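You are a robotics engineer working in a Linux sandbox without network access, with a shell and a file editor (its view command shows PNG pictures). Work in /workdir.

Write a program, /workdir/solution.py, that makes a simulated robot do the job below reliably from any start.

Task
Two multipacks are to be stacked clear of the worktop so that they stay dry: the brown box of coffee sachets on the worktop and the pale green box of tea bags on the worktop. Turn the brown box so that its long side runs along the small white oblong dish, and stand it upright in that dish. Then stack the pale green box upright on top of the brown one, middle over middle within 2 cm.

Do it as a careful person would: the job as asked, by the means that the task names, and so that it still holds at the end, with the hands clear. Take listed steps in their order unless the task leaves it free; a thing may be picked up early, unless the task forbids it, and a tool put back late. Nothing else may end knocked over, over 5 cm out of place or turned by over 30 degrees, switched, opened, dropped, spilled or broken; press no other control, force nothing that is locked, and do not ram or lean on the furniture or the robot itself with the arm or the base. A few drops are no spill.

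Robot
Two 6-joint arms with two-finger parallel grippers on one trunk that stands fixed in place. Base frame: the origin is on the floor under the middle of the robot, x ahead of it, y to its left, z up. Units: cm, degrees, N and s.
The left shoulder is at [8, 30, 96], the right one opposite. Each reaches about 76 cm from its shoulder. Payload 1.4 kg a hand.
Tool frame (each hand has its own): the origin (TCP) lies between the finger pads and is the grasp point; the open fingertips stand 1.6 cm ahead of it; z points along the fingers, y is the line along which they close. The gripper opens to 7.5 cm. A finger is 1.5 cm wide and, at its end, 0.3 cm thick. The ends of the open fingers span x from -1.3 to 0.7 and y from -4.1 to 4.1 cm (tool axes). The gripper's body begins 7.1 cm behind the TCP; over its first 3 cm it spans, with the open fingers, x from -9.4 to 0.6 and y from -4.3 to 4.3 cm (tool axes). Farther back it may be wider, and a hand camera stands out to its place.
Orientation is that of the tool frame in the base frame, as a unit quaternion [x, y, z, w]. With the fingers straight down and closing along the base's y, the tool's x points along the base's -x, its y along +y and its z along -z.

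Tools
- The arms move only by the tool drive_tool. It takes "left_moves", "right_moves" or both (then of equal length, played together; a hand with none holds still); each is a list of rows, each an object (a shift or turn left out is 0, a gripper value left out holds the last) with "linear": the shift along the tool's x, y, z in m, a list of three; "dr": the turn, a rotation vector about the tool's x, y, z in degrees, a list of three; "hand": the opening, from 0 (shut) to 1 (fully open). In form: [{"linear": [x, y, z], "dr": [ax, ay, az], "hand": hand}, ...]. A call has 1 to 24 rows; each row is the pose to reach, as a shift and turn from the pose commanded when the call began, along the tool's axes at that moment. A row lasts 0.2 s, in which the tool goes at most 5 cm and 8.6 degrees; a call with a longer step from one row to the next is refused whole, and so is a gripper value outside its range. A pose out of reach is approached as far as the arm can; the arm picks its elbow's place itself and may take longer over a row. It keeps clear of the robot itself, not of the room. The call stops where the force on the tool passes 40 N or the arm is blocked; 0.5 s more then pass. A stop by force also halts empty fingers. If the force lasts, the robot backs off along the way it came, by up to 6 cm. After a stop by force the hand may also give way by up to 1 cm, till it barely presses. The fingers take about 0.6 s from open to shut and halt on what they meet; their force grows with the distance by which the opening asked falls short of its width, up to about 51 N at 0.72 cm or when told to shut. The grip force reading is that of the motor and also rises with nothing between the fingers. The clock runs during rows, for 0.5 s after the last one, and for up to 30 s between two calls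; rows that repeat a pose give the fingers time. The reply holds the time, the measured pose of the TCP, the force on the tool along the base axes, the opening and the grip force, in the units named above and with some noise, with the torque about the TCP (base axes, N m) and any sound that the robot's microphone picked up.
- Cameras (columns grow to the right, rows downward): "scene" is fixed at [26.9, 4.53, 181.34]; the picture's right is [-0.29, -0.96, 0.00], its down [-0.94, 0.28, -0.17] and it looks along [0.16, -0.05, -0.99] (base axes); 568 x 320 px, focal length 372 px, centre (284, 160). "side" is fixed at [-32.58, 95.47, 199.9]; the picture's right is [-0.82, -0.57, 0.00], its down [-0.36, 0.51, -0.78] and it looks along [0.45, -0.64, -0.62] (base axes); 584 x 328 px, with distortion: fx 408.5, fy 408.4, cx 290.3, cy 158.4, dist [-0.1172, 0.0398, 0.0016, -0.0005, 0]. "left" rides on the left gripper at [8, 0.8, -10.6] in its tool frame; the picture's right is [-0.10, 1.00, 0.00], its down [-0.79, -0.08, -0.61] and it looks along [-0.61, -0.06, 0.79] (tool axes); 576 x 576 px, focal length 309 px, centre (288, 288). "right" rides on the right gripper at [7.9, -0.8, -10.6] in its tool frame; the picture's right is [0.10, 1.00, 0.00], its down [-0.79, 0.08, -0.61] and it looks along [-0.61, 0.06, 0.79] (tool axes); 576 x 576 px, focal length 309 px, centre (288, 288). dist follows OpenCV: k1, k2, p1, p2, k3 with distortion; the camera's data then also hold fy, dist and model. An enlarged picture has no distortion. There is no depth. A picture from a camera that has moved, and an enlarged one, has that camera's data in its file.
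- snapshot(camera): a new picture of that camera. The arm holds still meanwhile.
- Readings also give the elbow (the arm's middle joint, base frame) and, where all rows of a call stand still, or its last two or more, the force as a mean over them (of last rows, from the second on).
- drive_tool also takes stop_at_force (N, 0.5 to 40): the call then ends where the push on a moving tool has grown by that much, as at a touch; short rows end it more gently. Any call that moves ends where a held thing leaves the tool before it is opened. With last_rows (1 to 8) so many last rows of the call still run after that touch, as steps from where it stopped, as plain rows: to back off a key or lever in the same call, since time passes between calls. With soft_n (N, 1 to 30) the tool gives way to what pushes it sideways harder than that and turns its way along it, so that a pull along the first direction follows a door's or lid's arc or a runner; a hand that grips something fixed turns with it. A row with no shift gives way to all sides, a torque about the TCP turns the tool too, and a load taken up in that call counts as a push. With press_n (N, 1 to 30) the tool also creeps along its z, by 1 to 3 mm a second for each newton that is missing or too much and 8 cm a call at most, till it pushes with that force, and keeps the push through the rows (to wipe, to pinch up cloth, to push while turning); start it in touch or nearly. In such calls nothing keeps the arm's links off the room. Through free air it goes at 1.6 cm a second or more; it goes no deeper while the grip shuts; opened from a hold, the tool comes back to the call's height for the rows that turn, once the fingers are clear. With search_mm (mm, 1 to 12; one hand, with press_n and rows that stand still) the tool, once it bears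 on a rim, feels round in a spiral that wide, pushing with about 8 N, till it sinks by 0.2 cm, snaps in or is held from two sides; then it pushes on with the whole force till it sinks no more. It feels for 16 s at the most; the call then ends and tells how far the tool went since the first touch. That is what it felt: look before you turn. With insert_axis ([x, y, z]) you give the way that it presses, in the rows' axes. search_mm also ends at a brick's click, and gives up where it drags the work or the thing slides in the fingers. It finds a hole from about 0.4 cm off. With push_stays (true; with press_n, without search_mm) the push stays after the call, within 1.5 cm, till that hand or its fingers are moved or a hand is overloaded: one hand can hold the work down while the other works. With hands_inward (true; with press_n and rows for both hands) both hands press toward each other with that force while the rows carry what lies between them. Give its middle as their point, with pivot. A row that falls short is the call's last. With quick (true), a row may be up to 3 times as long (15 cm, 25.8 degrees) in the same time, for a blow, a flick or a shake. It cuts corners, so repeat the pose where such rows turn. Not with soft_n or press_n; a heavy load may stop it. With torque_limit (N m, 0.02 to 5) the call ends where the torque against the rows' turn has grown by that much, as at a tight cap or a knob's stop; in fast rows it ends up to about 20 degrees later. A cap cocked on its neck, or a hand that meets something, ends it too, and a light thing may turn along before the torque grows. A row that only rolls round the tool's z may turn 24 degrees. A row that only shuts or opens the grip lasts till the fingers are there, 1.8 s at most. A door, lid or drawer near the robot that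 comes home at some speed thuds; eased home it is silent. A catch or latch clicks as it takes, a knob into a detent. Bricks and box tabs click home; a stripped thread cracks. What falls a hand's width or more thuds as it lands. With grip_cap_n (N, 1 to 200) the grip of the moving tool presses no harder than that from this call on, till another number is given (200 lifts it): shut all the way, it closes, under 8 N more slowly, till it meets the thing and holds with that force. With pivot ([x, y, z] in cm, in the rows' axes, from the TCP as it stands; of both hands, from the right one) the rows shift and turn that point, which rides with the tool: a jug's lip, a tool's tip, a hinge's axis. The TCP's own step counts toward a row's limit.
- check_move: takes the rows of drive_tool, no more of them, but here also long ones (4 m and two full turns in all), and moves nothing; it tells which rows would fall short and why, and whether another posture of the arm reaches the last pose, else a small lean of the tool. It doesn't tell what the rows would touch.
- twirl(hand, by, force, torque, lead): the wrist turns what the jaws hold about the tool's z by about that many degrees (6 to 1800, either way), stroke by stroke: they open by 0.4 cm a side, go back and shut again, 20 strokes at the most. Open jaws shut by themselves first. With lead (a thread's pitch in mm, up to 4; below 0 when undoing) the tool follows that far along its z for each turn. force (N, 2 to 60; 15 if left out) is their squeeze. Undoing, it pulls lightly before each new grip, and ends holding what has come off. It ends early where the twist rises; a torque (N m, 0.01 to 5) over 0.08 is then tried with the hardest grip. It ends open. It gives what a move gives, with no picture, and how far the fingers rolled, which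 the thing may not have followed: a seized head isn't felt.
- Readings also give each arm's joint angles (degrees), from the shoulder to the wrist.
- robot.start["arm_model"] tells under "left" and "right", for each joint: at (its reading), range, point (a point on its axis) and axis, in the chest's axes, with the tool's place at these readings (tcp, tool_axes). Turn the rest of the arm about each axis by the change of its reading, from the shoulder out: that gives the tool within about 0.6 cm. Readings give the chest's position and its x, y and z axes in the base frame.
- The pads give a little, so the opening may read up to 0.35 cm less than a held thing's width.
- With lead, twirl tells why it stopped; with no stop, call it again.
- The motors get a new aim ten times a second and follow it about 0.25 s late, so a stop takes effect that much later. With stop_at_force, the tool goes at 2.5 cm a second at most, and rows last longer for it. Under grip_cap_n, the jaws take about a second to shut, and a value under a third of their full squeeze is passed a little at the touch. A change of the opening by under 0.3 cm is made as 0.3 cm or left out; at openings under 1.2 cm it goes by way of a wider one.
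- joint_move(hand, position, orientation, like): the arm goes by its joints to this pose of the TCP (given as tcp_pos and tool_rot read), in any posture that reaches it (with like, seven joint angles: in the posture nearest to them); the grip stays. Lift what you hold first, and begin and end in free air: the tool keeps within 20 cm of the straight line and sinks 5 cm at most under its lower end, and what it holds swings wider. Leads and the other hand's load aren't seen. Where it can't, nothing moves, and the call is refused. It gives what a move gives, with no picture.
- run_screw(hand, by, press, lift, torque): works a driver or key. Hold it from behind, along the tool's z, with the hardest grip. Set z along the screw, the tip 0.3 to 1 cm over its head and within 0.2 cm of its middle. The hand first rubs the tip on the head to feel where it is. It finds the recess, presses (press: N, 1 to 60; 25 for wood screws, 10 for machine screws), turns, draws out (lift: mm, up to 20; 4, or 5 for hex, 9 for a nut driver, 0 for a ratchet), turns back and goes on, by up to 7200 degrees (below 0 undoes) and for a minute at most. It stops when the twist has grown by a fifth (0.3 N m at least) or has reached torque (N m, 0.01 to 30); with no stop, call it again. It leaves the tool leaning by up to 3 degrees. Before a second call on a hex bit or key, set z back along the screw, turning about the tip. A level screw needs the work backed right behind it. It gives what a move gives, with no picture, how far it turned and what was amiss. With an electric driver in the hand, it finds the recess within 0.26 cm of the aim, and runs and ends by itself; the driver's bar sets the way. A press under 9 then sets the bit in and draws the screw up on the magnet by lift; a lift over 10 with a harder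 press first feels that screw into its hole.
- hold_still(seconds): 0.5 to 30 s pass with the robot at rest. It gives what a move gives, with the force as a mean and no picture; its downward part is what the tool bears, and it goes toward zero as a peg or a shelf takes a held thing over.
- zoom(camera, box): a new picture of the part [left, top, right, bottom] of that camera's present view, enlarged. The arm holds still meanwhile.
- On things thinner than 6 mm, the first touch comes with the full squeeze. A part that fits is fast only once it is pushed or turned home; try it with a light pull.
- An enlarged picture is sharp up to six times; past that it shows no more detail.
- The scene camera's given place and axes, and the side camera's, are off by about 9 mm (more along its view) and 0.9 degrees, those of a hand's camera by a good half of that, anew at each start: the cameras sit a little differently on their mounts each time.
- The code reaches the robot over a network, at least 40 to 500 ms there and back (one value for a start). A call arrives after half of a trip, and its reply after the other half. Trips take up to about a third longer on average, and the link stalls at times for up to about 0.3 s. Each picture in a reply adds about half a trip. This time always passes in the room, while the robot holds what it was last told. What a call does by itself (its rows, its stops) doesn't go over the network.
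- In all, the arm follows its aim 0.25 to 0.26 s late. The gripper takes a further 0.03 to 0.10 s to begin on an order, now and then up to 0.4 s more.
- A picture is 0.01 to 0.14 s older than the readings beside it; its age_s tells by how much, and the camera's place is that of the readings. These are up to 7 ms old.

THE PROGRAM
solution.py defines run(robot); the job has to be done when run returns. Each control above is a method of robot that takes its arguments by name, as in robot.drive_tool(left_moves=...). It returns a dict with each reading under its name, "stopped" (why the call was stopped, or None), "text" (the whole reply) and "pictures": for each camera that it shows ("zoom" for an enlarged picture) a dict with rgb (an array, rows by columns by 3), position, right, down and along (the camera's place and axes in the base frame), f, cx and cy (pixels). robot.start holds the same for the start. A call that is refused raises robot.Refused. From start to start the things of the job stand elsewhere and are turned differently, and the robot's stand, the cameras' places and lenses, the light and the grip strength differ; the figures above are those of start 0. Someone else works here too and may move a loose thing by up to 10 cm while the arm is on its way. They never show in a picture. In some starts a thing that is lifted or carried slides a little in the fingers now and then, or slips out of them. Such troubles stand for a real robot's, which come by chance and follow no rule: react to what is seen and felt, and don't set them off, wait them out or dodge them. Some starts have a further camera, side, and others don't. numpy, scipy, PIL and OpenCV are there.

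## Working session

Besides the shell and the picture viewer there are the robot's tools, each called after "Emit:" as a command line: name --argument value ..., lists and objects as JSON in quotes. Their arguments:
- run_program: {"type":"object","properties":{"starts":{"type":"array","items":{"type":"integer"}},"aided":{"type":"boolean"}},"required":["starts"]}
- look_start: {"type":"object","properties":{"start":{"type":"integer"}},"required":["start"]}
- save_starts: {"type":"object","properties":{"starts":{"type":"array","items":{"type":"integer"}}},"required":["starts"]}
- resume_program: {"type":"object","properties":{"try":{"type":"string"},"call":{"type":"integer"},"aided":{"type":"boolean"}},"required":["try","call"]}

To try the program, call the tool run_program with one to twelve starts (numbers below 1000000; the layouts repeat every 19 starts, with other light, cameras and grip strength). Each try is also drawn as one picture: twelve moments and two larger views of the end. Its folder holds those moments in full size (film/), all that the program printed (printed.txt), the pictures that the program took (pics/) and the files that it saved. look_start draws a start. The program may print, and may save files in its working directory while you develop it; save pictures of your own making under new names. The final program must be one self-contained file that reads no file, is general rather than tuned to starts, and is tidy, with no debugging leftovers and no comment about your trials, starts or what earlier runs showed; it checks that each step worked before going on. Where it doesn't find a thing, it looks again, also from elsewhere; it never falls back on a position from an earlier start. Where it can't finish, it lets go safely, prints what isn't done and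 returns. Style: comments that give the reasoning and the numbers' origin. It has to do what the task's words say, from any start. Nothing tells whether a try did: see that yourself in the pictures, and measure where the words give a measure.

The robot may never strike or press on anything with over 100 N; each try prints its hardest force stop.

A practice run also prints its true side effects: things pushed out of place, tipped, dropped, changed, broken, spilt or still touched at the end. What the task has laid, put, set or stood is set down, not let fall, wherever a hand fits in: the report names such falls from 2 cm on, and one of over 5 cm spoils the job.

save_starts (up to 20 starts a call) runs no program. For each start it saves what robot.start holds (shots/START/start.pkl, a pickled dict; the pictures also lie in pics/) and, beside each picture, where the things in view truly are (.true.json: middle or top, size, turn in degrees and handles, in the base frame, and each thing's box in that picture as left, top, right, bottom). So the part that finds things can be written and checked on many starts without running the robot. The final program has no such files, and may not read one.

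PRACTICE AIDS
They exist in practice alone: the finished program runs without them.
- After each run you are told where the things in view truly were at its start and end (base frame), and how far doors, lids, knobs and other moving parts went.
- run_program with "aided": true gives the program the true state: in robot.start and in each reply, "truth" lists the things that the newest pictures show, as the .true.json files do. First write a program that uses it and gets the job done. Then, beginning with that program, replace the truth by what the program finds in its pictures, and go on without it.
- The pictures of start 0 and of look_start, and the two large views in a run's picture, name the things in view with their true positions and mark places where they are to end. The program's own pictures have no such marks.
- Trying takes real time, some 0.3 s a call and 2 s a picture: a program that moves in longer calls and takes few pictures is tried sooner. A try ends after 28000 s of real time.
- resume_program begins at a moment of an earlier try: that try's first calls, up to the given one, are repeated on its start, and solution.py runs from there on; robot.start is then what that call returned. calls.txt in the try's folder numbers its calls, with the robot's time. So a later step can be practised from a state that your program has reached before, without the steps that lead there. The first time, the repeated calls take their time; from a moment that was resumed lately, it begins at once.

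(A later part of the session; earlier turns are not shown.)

Emit:
run_program --starts '[2013,2014,2015,2016,2017,2018,2019,2020,2021,2022,2023,2024]' --aided false

```text
start 2013: the program ran to its end; ended at 385 s after 377 calls; force stops 0; side effects: none; picture: runs/018_start2013/film.png
truly, at the start (base frame, cm): instant coffee box middle [56.1, -16.7, 87.1], turned -135.0 degrees; soap dish top [42.6, 0.2, 80.4], turned 46.0 degrees; lotus tea box middle [51.2, 9.3, 86.5], turned -135.0 degrees; kettle plug middle [56.4, 40.9, 100.0], turned -45.0 degrees; first ring key middle [62.6, -21.6, 80.6], slid to -0.0 (shut 0.0, open 0.2); kettle cord middle [66.5, 27.9, 83.9]; soap dish middle [42.6, 0.2, 80.8], turned 46.0 degrees; hob cord middle [43.6, 10.2, 50.6]
truly, at the end (base frame, cm): instant coffee box middle [43.0, 0.6, 86.9], turned -134.0 degrees; soap dish top [42.6, 0.2, 80.4], turned 46.0 degrees; lotus tea box middle [43.1, 0.7, 99.9], turned -163.0 degrees; kettle plug middle [56.4, 40.9, 100.0], turned -45.0 degrees; soap dish middle [42.6, 0.2, 80.8], turned 46.0 degrees; first ring key middle [62.6, -21.6, 80.6], slid to -0.0 (shut 0.0, open 0.2); kettle cord middle [66.5, 27.9, 83.9]; hob minus key middle [71.1, -30.1, 80.6], slid to -0.0 (shut 0.0, open 0.2)
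truly, parts that move: first ring key slides from 0 (shut) to 2 (open) mm: -0 at the start, -0 to -0 on the way, -0 at the end; hob minus key slides from 0 (shut) to 2 (open) mm: -0 at the start, -0 to -0 on the way, -0 at the end; kettle lid turns from 0 (shut) to 82 (open) degrees: -0 at the start, -0 to -0 on the way, -0 at the end; kettle switch turns from 0 (shut) to 14 (open) degrees: 0 at the start, 0 to 0 on the way, 0 at the end; hob power key slides from 0 (shut) to 2 (open) mm: -0 at the start, -0 to -0 on the way, -0 at the end; hob plus key slides from 0 (shut) to 2 (open) mm: -0 at the start, -0 to -0 on the way, -0 at the end
Starting over: the hand does not line up with the brown box.
Starting over: the green box has slid in the fingers.
Starting over: the green box has slipped out of the fingers.
Done: the brown box stands along the dish and the green box on top of it.

start 2014: the program ran to its end; ended at 139 s after 131 calls; force stops 0; side effects: none; picture: runs/018_start2014/film.png
truly, at the start (base frame, cm): instant coffee box middle [52.6, -13.2, 87.1], turned -135.0 degrees; soap dish top [36.0, -7.8, 80.4], turned -142.0 degrees; lotus tea box middle [49.1, 12.7, 86.5], turned -135.0 degrees; hob plug middle [52.9, 44.4, 80.0], turned -45.0 degrees; kettle plug middle [52.9, 44.4, 100.0], turned -45.0 degrees; kettle cord middle [62.9, 31.4, 83.9]; soap dish middle [36.0, -7.8, 80.8], turned -142.0 degrees; first ring key middle [59.0, -18.0, 80.6], slid to -0.0 (shut 0.0, open 0.2); hob minus key middle [67.5, -26.5, 80.6], slid to -0.0 (shut 0.0, open 0.2); hob cord middle [40.0, 13.7, 50.6]; kettle switch middle [74.4, -6.9, 84.4], turned to 0.0 degrees (shut 0.0, open 14.0); kettle base middle [75.8, 4.1,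 81.7], turned -97.0 degrees
truly, at the end (base frame, cm): instant coffee box middle [36.4, -7.3, 86.9], turned -142.0 degrees; soap dish top [36.0, -7.8, 80.4], turned -142.0 degrees; lotus tea box middle [36.9, -7.3, 99.9], turned -145.0 degrees; kettle plug middle [52.9, 44.4, 100.0], turned -45.0 degrees; soap dish middle [36.0, -7.8, 80.8], turned -142.0 degrees; first ring key middle [59.0, -18.0, 80.6], slid to -0.0 (shut 0.0, open 0.2); kettle cord middle [62.9, 31.4, 83.9]; hob plug middle [52.9, 44.4, 80.0], turned -45.0 degrees; hob minus key middle [67.5, -26.5, 80.6], slid to -0.0 (shut 0.0, open 0.2)
truly, parts that move: first ring key slides from 0 (shut) to 2 (open) mm: -0 at the start, -0 to -0 on the way, -0 at the end; hob minus key slides from 0 (shut) to 2 (open) mm: -0 at the start, -0 to -0 on the way, -0 at the end; kettle switch turns from 0 (shut) to 14 (open) degrees: 0 at the start, 0 to 0 on the way, 0 at the end; hob power key slides from 0 (shut) to 2 (open) mm: -0 at the start, -0 to -0 on the way, -0 at the end; kettle lid turns from 0 (shut) to 82 (open) degrees: -0 at the start, -0 to -0 on the way, -0 at the end; hob plus key slides from 0 (shut) to 2 (open) mm: -0 at the start, -0 to -0 on the way, -0 at the end
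Done: the brown box stands along the dish and the green box on top of it.

start 2015: the program ran to its end; ended at 321 s after 310 calls; force stops 0; side effects: none; picture: runs/018_start2015/film.png
truly, at the start (base frame, cm): instant coffee box middle [52.6, -13.2, 87.1], turned -135.0 degrees; soap dish top [34.4, -4.9, 80.4], turned 104.0 degrees; lotus tea box middle [51.7, 5.6, 86.5], turned -135.0 degrees; hob plug middle [52.9, 44.4, 80.0], turned -45.0 degrees; kettle plug middle [52.9, 44.4, 100.0], turned -45.0 degrees; kettle cord middle [62.9, 31.4, 83.9]; soap dish middle [34.4, -4.9, 80.8], turned 104.0 degrees; hob cord middle [40.0, 13.7, 50.6]; kettle switch middle [74.4, -6.9, 84.4], turned to 0.0 degrees (shut 0.0, open 14.0); kettle base middle [75.8, 4.1, 81.7], turned -97.0 degrees
truly, at the end (base frame, cm): instant coffee box middle [34.5, -4.5, 86.9], turned -77.0 degrees; soap dish top [34.4, -4.9, 80.4], turned 104.0 degrees; lotus tea box middle [34.7, -4.4, 99.9], turned 103.0 degrees; kettle plug middle [52.9, 44.4, 100.0], turned -45.0 degrees; soap dish middle [34.4, -4.9, 80.8], turned 104.0 degrees; first ring key middle [59.0, -18.0, 80.6], slid to -0.0 (shut 0.0, open 0.2); kettle cord middle [62.9, 31.4, 83.9]; hob minus key middle [67.5, -26.5, 80.6], slid to -0.0 (shut 0.0, open 0.2); hob power key middle [71.8, -30.8, 80.6], slid to -0.0 (shut 0.0, open 0.2); kettle lid middle [75.8, 3.6, 103.9], turned to -0.0 degrees (shut 0.0, open 82.0)
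truly, parts that move: kettle switch turns from 0 (shut) to 14 (open) degrees: 0 at the start, 0 to 0 on the way, 0 at the end; first ring key slides from 0 (shut) to 2 (open) mm: -0 at the start, -0 to -0 on the way, -0 at the end; hob minus key slides from 0 (shut) to 2 (open) mm: -0 at the start, -0 to -0 on the way, -0 at the end; hob power key slides from 0 (shut) to 2 (open) mm: -0 at the start, -0 to -0 on the way, -0 at the end; kettle lid turns from 0 (shut) to 82 (open) degrees: -0 at the start, -0 to -0 on the way, -0 at the end; hob plus key slides from 0 (shut) to 2 (open) mm: -0 at the start, -0 to -0 on the way, -0 at the end; first grease filter flap turns from 0 (shut) to 75 (open) degrees: 0.2 at the start, 0.2 to 0.2 on the way, 0.2 at the end
Starting over: the brown box has slid in the fingers.
Starting over: the green box has slipped out of the fingers.
Done: the brown box stands along the dish and the green box on top of it.

start 2016: the program ran to its end; ended at 171 s after 195 calls; force stops 0; side effects: none; picture: runs/018_start2016/film.png
truly, at the start (base frame, cm): instant coffee box middle [52.6, -13.2, 87.1], turned -135.0 degrees; soap dish top [35.4, -3.5, 80.4], turned -3.0 degrees; lotus tea box middle [44.5, 8.2, 86.5], turned -135.0 degrees; hob plug middle [52.9, 44.4, 80.0], turned -45.0 degrees; kettle plug middle [52.9, 44.4, 100.0], turned -45.0 degrees; kettle cord middle [62.9, 31.4, 83.9]; soap dish middle [35.4, -3.5, 80.8], turned -3.0 degrees; hob minus key middle [67.5, -26.5, 80.6], slid to -0.0 (shut 0.0, open 0.2); hob cord middle [40.0, 13.7, 50.6]; kettle switch middle [74.4, -6.9, 84.4], turned to 0.0 degrees (shut 0.0, open 14.0); kettle base middle [75.8, 4.1, 81.7], turned -97.0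 degrees
truly, at the end (base frame, cm): instant coffee box middle [35.7, -3.4, 86.9], turned 177.0 degrees; soap dish top [35.4, -3.5, 80.4], turned -3.0 degrees; lotus tea box middle [35.9, -3.3, 99.9], turned -4.0 degrees; kettle plug middle [52.9, 44.4, 100.0], turned -45.0 degrees; soap dish middle [35.4, -3.5, 80.8], turned -3.0 degrees; first ring key middle [59.0, -18.0, 80.6], slid to -0.0 (shut 0.0, open 0.2); kettle cord middle [62.9, 31.4, 83.9]; hob plug middle [52.9, 44.4, 80.0], turned -45.0 degrees; hob minus key middle [67.5, -26.5, 80.6], slid to -0.0 (shut 0.0, open 0.2); hob power key middle [71.8, -30.8, 80.6], slid to -0.0 (shut 0.0, open 0.2)
truly, parts that move: hob minus key slides from 0 (shut) to 2 (open) mm: -0 at the start, -0 to -0 on the way, -0 at the end; kettle switch turns from 0 (shut) to 14 (open) degrees: 0 at the start, 0 to 0 on the way, 0 at the end; first ring key slides from 0 (shut) to 2 (open) mm: -0 at the start, -0 to -0 on the way, -0 at the end; hob power key slides from 0 (shut) to 2 (open) mm: -0 at the start, -0 to -0 on the way, -0 at the end; kettle lid turns from 0 (shut) to 82 (open) degrees: -0 at the start, -0 to -0 on the way, -0 at the end; hob plus key slides from 0 (shut) to 2 (open) mm: -0 at the start, -0 to -0 on the way, -0 at the end
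Done: the brown box stands along the dish and the green box on top of it.

start 2017: the program ran to its end; ended at 126 s after 135 calls; force stops 0; side effects: none; picture: runs/018_start2017/film.png
truly, at the start (base frame, cm): instant coffee box middle [63.2, -9.6, 87.1], turned -135.0 degrees; soap dish top [48.7, -8.0, 80.4], turned -14.0 degrees; lotus tea box middle [56.6, 11.5, 86.5], turned -135.0 degrees; soap dish middle [48.7, -8.0, 80.8], turned -14.0 degrees; hob plug middle [63.5, 47.9, 80.0], turned -45.0 degrees; first ring key middle [69.7, -14.5, 80.6], slid to -0.0 (shut 0.0, open 0.2); kettle cord middle [73.5, 35.0, 83.9]; hob minus key middle [78.1, -23.0, 80.6], slid to -0.0 (shut 0.0, open 0.2); hob cord middle [50.6, 17.2, 50.6]; hob power key middle [82.4, -27.2, 80.6], slid to -0.0 (shut 0.0, open 0.2)
truly, at the end (base frame, cm): instant coffee box middle [49.0, -7.8, 86.9], turned 165.0 degrees; soap dish top [48.7, -8.0, 80.4], turned -14.0 degrees; lotus tea box middle [49.3, -8.3, 99.9], turned 165.0 degrees; soap dish middle [48.7, -8.0, 80.8], turned -14.0 degrees; first ring key middle [69.7, -14.5, 80.6], slid to -0.0 (shut 0.0, open 0.2); hob plug middle [63.5, 47.9, 80.0], turned -45.0 degrees
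truly, parts that move: first ring key slides from 0 (shut) to 2 (open) mm: -0 at the start, -0 to -0 on the way, -0 at the end; hob minus key slides from 0 (shut) to 2 (open) mm: -0 at the start, -0 to -0 on the way, -0 at the end; hob power key slides from 0 (shut) to 2 (open) mm: -0 at the start, -0 to -0 on the way, -0 at the end; kettle switch turns from 0 (shut) to 14 (open) degrees: 0 at the start, 0 to 0 on the way, 0 at the end; hob plus key slides from 0 (shut) to 2 (open) mm: -0 at the start, -0 to -0 on the way, -0 at the end; kettle lid turns from 0 (shut) to 82 (open) degrees: -0 at the start, -0 to -0 on the way, -0 at the end
Done: the brown box stands along the dish and the green box on top of it.

start 2018: the program ran to its end; ended at 251 s after 216 calls; force stops 0; side effects: none; picture: runs/018_start2018/film.png
truly, at the start (base frame, cm): instant coffee box middle [59.7, -13.2, 87.1], turned -135.0 degrees; soap dish top [52.3, -0.9, 80.4], turned -30.0 degrees; lotus tea box middle [57.1, 10.3, 86.5], turned -135.0 degrees; hob plug middle [60.0, 44.4, 80.0], turned -45.0 degrees; kettle plug middle [60.0, 44.4, 100.0], turned -45.0 degrees; kettle cord middle [70.0, 31.4, 83.9]; soap dish middle [52.3, -0.9, 80.8], turned -30.0 degrees; hob cord middle [47.1, 13.7, 50.6]
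truly, at the end (base frame, cm): instant coffee box middle [52.4, -1.0, 86.9], turned 150.0 degrees; soap dish top [52.3, -0.9, 80.4], turned -30.0 degrees; lotus tea box middle [52.3, -0.8, 99.9], turned 149.0 degrees; kettle plug middle [60.0, 44.4, 100.0], turned -45.0 degrees; soap dish middle [52.3, -0.9, 80.8], turned -30.0 degrees; first ring key middle [66.1, -18.0, 80.6], slid to -0.0 (shut 0.0, open 0.2); hob plug middle [60.0, 44.4, 80.0], turned -45.0 degrees; kettle cord middle [70.0, 31.4, 83.9]
truly, parts that move: first ring key slides from 0 (shut) to 2 (open) mm: -0 at the start, -0 to -0 on the way, -0 at the end; kettle lid turns from 0 (shut) to 82 (open) degrees: -0 at the start, -0 to -0 on the way, -0 at the end; kettle switch turns from 0 (shut) to 14 (open) degrees: 0 at the start, 0 to 0 on the way, 0 at the end; hob minus key slides from 0 (shut) to 2 (open) mm: -0 at the start, -0 to -0 on the way, -0 at the end; hob power key slides from 0 (shut) to 2 (open) mm: -0 at the start, -0 to -0 on the way, -0 at the end; hob plus key slides from 0 (shut) to 2 (open) mm: -0 at the start, -0 to -0 on the way, -0 at the end
Done: the brown box stands along the dish and the green box on top of it.

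start 2019: the program ran to its end; ended at 370 s after 330 calls; force stops 0; side effects: none; picture: runs/018_start2019/film.png
truly, at the start (base frame, cm): instant coffee box middle [63.2, -9.6, 87.1], turned -135.0 degrees; soap dish top [57.3, 4.2, 80.4], turned 128.0 degrees; lotus tea box middle [69.4, 19.3, 86.5], turned -135.0 degrees; hob plug middle [63.5, 47.9, 80.0], turned -45.0 degrees; soap dish middle [57.3, 4.2, 80.8], turned 128.0 degrees; kettle cord middle [73.5, 35.0, 83.9]; first ring key middle [69.7, -14.5, 80.6], slid to -0.0 (shut 0.0, open 0.2); hob minus key middle [78.1, -23.0, 80.6], slid to -0.0 (shut 0.0, open 0.2); hob cord middle [50.6, 17.2, 50.6]; hob power key middle [82.4, -27.2, 80.6], slid to -0.0 (shut 0.0, open 0.2)
truly, at the end (base frame, cm): instant coffee box middle [57.5, 3.8, 86.9], turned 128.0 degrees; soap dish top [57.3, 4.2, 80.4], turned 127.0 degrees; lotus tea box middle [57.5, 3.6, 99.9], turned 126.0 degrees; soap dish middle [57.3, 4.2, 80.8], turned 127.0 degrees; first ring key middle [69.7, -14.5, 80.6], slid to -0.0 (shut 0.0, open 0.2); hob plug middle [63.5, 47.9, 80.0], turned -45.0 degrees
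truly, parts that move: first ring key slides from 0 (shut) to 2 (open) mm: -0 at the start, -0 to -0 on the way, -0 at the end; hob minus key slides from 0 (shut) to 2 (open) mm: -0 at the start, -0 to -0 on the way, -0 at the end; hob power key slides from 0 (shut) to 2 (open) mm: -0 at the start, -0 to -0 on the way, -0 at the end; kettle lid turns from 0 (shut) to 82 (open) degrees: -0 at the start, -0 to -0 on the way, -0 at the end; kettle switch turns from 0 (shut) to 14 (open) degrees: 0 at the start, 0 to 0 on the way, 0 at the end; hob plus key slides from 0 (shut) to 2 (open) mm: -0 at the start, -0 to -0 on the way, -0 at the end; first grease filter flap turns from 0 (shut) to 75 (open) degrees: 0.2 at the start, 0.2 to 0.2 on the way, 0.2 at the end
Starting over: the green box has slipped out of the fingers.
Starting over: the brown box has slid in the fingers.
Done: the brown box stands along the dish and the green box on top of it.

start 2020: the program ran to its end; ended at 146 s after 141 calls; force stops 0; side effects: none; picture: runs/018_start2020/film.png
truly, at the start (base frame, cm): instant coffee box middle [56.1, -16.7, 87.1], turned -135.0 degrees; soap dish top [40.5, -4.2, 80.4], turned 171.0 degrees; lotus tea box middle [57.7, 18.4, 86.5], turned -135.0 degrees; hob plug middle [56.4, 40.9, 80.0], turned -45.0 degrees; kettle plug middle [56.4, 40.9, 100.0], turned -45.0 degrees; first ring key middle [62.6, -21.6, 80.6], slid to -0.0 (shut 0.0, open 0.2); soap dish middle [40.5, -4.2, 80.8], turned 171.0 degrees; kettle cord middle [66.5, 27.9, 83.9]; hob cord middle [43.6, 10.2, 50.6]; kettle switch middle [78.0, -10.5, 84.4], turned to 0.0 degrees (shut 0.0, open 14.0)
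truly, at the end (base frame, cm): instant coffee box middle [40.8, -4.1, 86.9], turned 170.0 degrees; soap dish top [40.5, -4.2, 80.4], turned 171.0 degrees; lotus tea box middle [40.9, -4.1, 99.9], turned 170.0 degrees; kettle plug middle [56.4, 40.9, 100.0], turned -45.0 degrees; soap dish middle [40.5, -4.2, 80.8], turned 171.0 degrees; first ring key middle [62.6, -21.6, 80.6], slid to -0.0 (shut 0.0, open 0.2); hob plug middle [56.4, 40.9, 80.0], turned -45.0 degrees; kettle cord middle [66.5, 27.9, 83.9]; hob minus key middle [71.1, -30.1, 80.6], slid to -0.0 (shut 0.0, open 0.2)
truly, parts that move: first ring key slides from 0 (shut) to 2 (open) mm: -0 at the start, -0 to -0 on the way, -0 at the end; kettle switch turns from 0 (shut) to 14 (open) degrees: 0 at the start, 0 to 0 on the way, 0 at the end; hob minus key slides from 0 (shut) to 2 (open) mm: -0 at the start, -0 to -0 on the way, -0 at the end; kettle lid turns from 0 (shut) to 82 (open) degrees: -0 at the start, -0 to -0 on the way, -0 at the end; hob power key slides from 0 (shut) to 2 (open) mm: -0 at the start, -0 to -0 on the way, -0 at the end
Done: the brown box stands along the dish and the green box on top of it.

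start 2021: the program ran to its end; ended at 208 s after 205 calls; force stops 0; side effects: none; picture: runs/018_start2021/film.png
truly, at the start (base frame, cm): instant coffee box middle [56.1, -16.7, 87.1], turned -135.0 degrees; soap dish top [40.0, -1.6, 80.4], turned 52.0 degrees; lotus tea box middle [50.8, 9.3, 86.5], turned -135.0 degrees; hob plug middle [56.4, 40.9, 80.0], turned -45.0 degrees; kettle plug middle [56.4, 40.9, 100.0], turned -45.0 degrees; first ring key middle [62.6, -21.6, 80.6], slid to -0.0 (shut 0.0, open 0.2); kettle cord middle [66.5, 27.9, 83.9]; soap dish middle [40.0, -1.6, 80.8], turned 52.0 degrees; kettle switch middle [78.0, -10.5, 84.4], turned to 0.0 degrees (shut 0.0, open 14.0); hob cord middle [43.6, 10.2, 50.6]
truly, at the end (base frame, cm): instant coffee box middle [40.5, -0.6, 86.9], turned -128.0 degrees; soap dish top [40.0, -1.6, 80.4], turned 52.0 degrees; lotus tea box middle [40.9, -0.9, 99.9], turned -129.0 degrees; kettle plug middle [56.4, 40.9, 100.0], turned -45.0 degrees; soap dish middle [40.0, -1.6, 80.8], turned 52.0 degrees; first ring key middle [62.6, -21.6, 80.6], slid to -0.0 (shut 0.0, open 0.2); hob plug middle [56.4, 40.9, 80.0], turned -45.0 degrees; kettle cord middle [66.5, 27.9, 83.9]; hob minus key middle [71.1, -30.1, 80.6], slid to -0.0 (shut 0.0, open 0.2)
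truly, parts that move: first ring key slides from 0 (shut) to 2 (open) mm: -0 at the start, -0 to -0 on the way, -0 at the end; kettle switch turns from 0 (shut) to 14 (open) degrees: 0 at the start, 0 to 0 on the way, 0 at the end; hob minus key slides from 0 (shut) to 2 (open) mm: -0 at the start, -0 to -0 on the way, -0 at the end; kettle lid turns from 0 (shut) to 82 (open) degrees: -0 at the start, -0 to -0 on the way, -0 at the end; hob power key slides from 0 (shut) to 2 (open) mm: -0 at the start, -0 to -0 on the way, -0 at the end
Done: the brown box stands along the dish and the green box on top of it.

start 2022: the program ran to its end; ended at 203 s after 165 calls; force stops 0; side effects: none; picture: runs/018_start2022/film.png
truly, at the start (base frame, cm): instant coffee box middle [63.2, -16.7, 87.1], turned -135.0 degrees; soap dish top [50.6, -8.4, 80.4], turned -101.0 degrees; lotus tea box middle [54.4, 5.4, 86.5], turned -135.0 degrees; soap dish middle [50.6, -8.4, 80.8], turned -101.0 degrees; hob plug middle [63.5, 40.9, 80.0], turned -45.0 degrees; kettle plug middle [63.5, 40.9, 100.0], turned -45.0 degrees; first ring key middle [69.7, -21.6, 80.6], slid to -0.0 (shut 0.0, open 0.2); kettle cord middle [73.5, 27.9, 83.9]; hob minus key middle [78.1, -30.1, 80.6], slid to -0.0 (shut 0.0, open 0.2); hob cord middle [50.6, 10.2, 50.6]
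truly, at the end (base frame, cm): instant coffee box middle [50.8, -8.3, 86.9], turned -102.0 degrees; soap dish top [50.6, -8.4, 80.4], turned -101.0 degrees; lotus tea box middle [51.2, -8.5, 99.9], turned -118.0 degrees; kettle plug middle [63.5, 40.9, 100.0], turned -45.0 degrees; soap dish middle [50.6, -8.4, 80.8], turned -101.0 degrees; hob plug middle [63.5, 40.9, 80.0], turned -45.0 degrees; first ring key middle [69.7, -21.6, 80.6], slid to -0.0 (shut 0.0, open 0.2); kettle cord middle [73.5, 27.9, 83.9]
truly, parts that move: first ring key slides from 0 (shut) to 2 (open) mm: -0 at the start, -0 to -0 on the way, -0 at the end; hob minus key slides from 0 (shut) to 2 (open) mm: -0 at the start, -0 to -0 on the way, -0 at the end; kettle switch turns from 0 (shut) to 14 (open) degrees: 0 at the start, 0 to 0 on the way, 0 at the end; kettle lid turns from 0 (shut) to 82 (open) degrees: -0 at the start, -0 to -0 on the way, -0 at the end; hob power key slides from 0 (shut) to 2 (open) mm: -0 at the start, -0 to -0 on the way, -0 at the end
Starting over: the green box has slipped out of the fingers.
Done: the brown box stands along the dish and the green box on top of it.

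start 2023: the program ran to its end; ended at 282 s after 203 calls; force stops 0; side effects: none; picture: runs/018_start2023/film.png
truly, at the start (base frame, cm): instant coffee box middle [59.7, -6.1, 87.1], turned -135.0 degrees; soap dish top [48.6, 3.7, 80.4], turned 89.0 degrees; lotus tea box middle [58.6, 14.6, 86.5], turned -135.0 degrees; soap dish middle [48.6, 3.7, 80.8], turned 89.0 degrees; hob plug middle [60.0, 51.5, 80.0], turned -45.0 degrees; kettle plug middle [60.0, 51.5, 100.0], turned -45.0 degrees; kettle cord middle [70.0, 38.5, 83.9]; hob cord middle [47.1, 20.8, 50.6]
truly, at the end (base frame, cm): instant coffee box middle [48.9, 3.9, 86.9], turned -91.0 degrees; soap dish top [48.7, 3.7, 80.4], turned 89.0 degrees; lotus tea box middle [49.0, 4.0, 99.9], turned 103.0 degrees; kettle plug middle [60.0, 51.5, 100.0], turned -45.0 degrees; soap dish middle [48.7, 3.7, 80.8], turned 89.0 degrees; first ring key middle [66.1, -11.0, 80.6], slid to -0.0 (shut 0.0, open 0.2); kettle cord middle [70.0, 38.5, 83.9]; hob plug middle [60.0, 51.5, 80.0], turned -45.0 degrees
truly, parts that move: first ring key slides from 0 (shut) to 2 (open) mm: -0 at the start, -0 to -0 on the way, -0 at the end; kettle lid turns from 0 (shut) to 82 (open) degrees: -0 at the start, -0 to -0 on the way, -0 at the end; kettle switch turns from 0 (shut) to 14 (open) degrees: 0 at the start, 0 to 0 on the way, 0 at the end; hob minus key slides from 0 (shut) to 2 (open) mm: -0 at the start, -0 to -0 on the way, -0 at the end; hob power key slides from 0 (shut) to 2 (open) mm: -0 at the start, -0 to -0 on the way, -0 at the end; hob plus key slides from 0 (shut) to 2 (open) mm: -0 at the start, -0 to -0 on the way, -0 at the end
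Done: the brown box stands along the dish and the green box on top of it.

start 2024: the program ran to its end; ended at 132 s after 141 calls; force stops 0; side effects: none; picture: runs/018_start2024/film.png
truly, at the start (base frame, cm): instant coffee box middle [56.1, -9.6, 87.1], turned -135.0 degrees; soap dish top [36.9, -3.0, 80.4], turned -121.0 degrees; lotus tea box middle [61.0, 18.8, 86.5], turned -135.0 degrees; hob plug middle [56.4, 47.9, 80.0], turned -45.0 degrees; kettle plug middle [56.4, 47.9, 100.0], turned -45.0 degrees; kettle cord middle [66.5, 35.0, 83.9]; soap dish middle [36.9, -3.0, 80.8], turned -121.0 degrees; hob cord middle [43.6, 17.2, 50.6]
truly, at the end (base frame, cm): instant coffee box middle [37.2, -2.6, 86.9], turned -121.0 degrees; soap dish top [36.9, -3.0, 80.4], turned -121.0 degrees; lotus tea box middle [37.4, -2.6, 99.9], turned -120.0 degrees; kettle plug middle [56.4, 47.9, 100.0], turned -45.0 degrees; soap dish middle [36.9, -3.0, 80.8], turned -121.0 degrees; first ring key middle [62.6, -14.5, 80.6], slid to -0.0 (shut 0.0, open 0.2); kettle cord middle [66.5, 35.0, 83.9]; hob plug middle [56.4, 47.9, 80.0], turned -45.0 degrees; hob minus key middle [71.1, -23.0, 80.6], slid to -0.0 (shut 0.0, open 0.2)
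truly, parts that move: first ring key slides from 0 (shut) to 2 (open) mm: -0 at the start, -0 to -0 on the way, -0 at the end; hob minus key slides from 0 (shut) to 2 (open) mm: -0 at the start, -0 to -0 on the way, -0 at the end; hob power key slides from 0 (shut) to 2 (open) mm: -0 at the start, -0 to -0 on the way, -0 at the end; kettle switch turns from 0 (shut) to 14 (open) degrees: 0 at the start, 0 to 0 on the way, 0 at the end; kettle lid turns from 0 (shut) to 82 (open) degrees: -0 at the start, -0 to -0 on the way, -0 at the end
Done: the brown box stands along the dish and the green box on top of it.
```

View /workdir/runs/018_start2013/film.png

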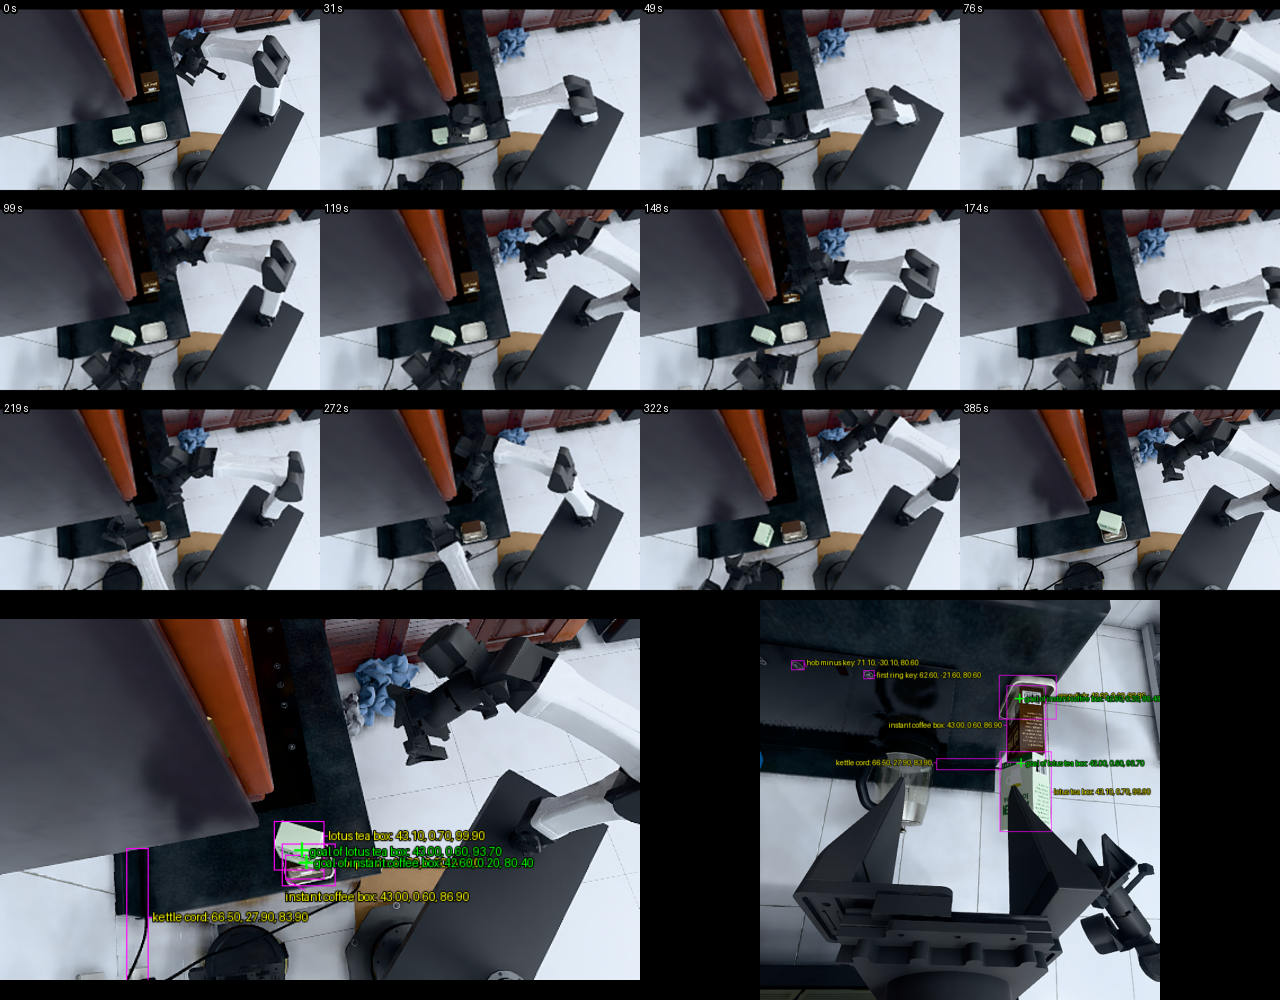

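```bash
cd /workdir; md5sum solution.py runs/018_start2013/solution.py runs/015_start2002/solution.py
```

```text
9385569ff6e990f3e2ef806aa6c6ed14  solution.py
9385569ff6e990f3e2ef806aa6c6ed14  runs/018_start2013/solution.py
9385569ff6e990f3e2ef806aa6c6ed14  runs/015_start2002/solution.py
```

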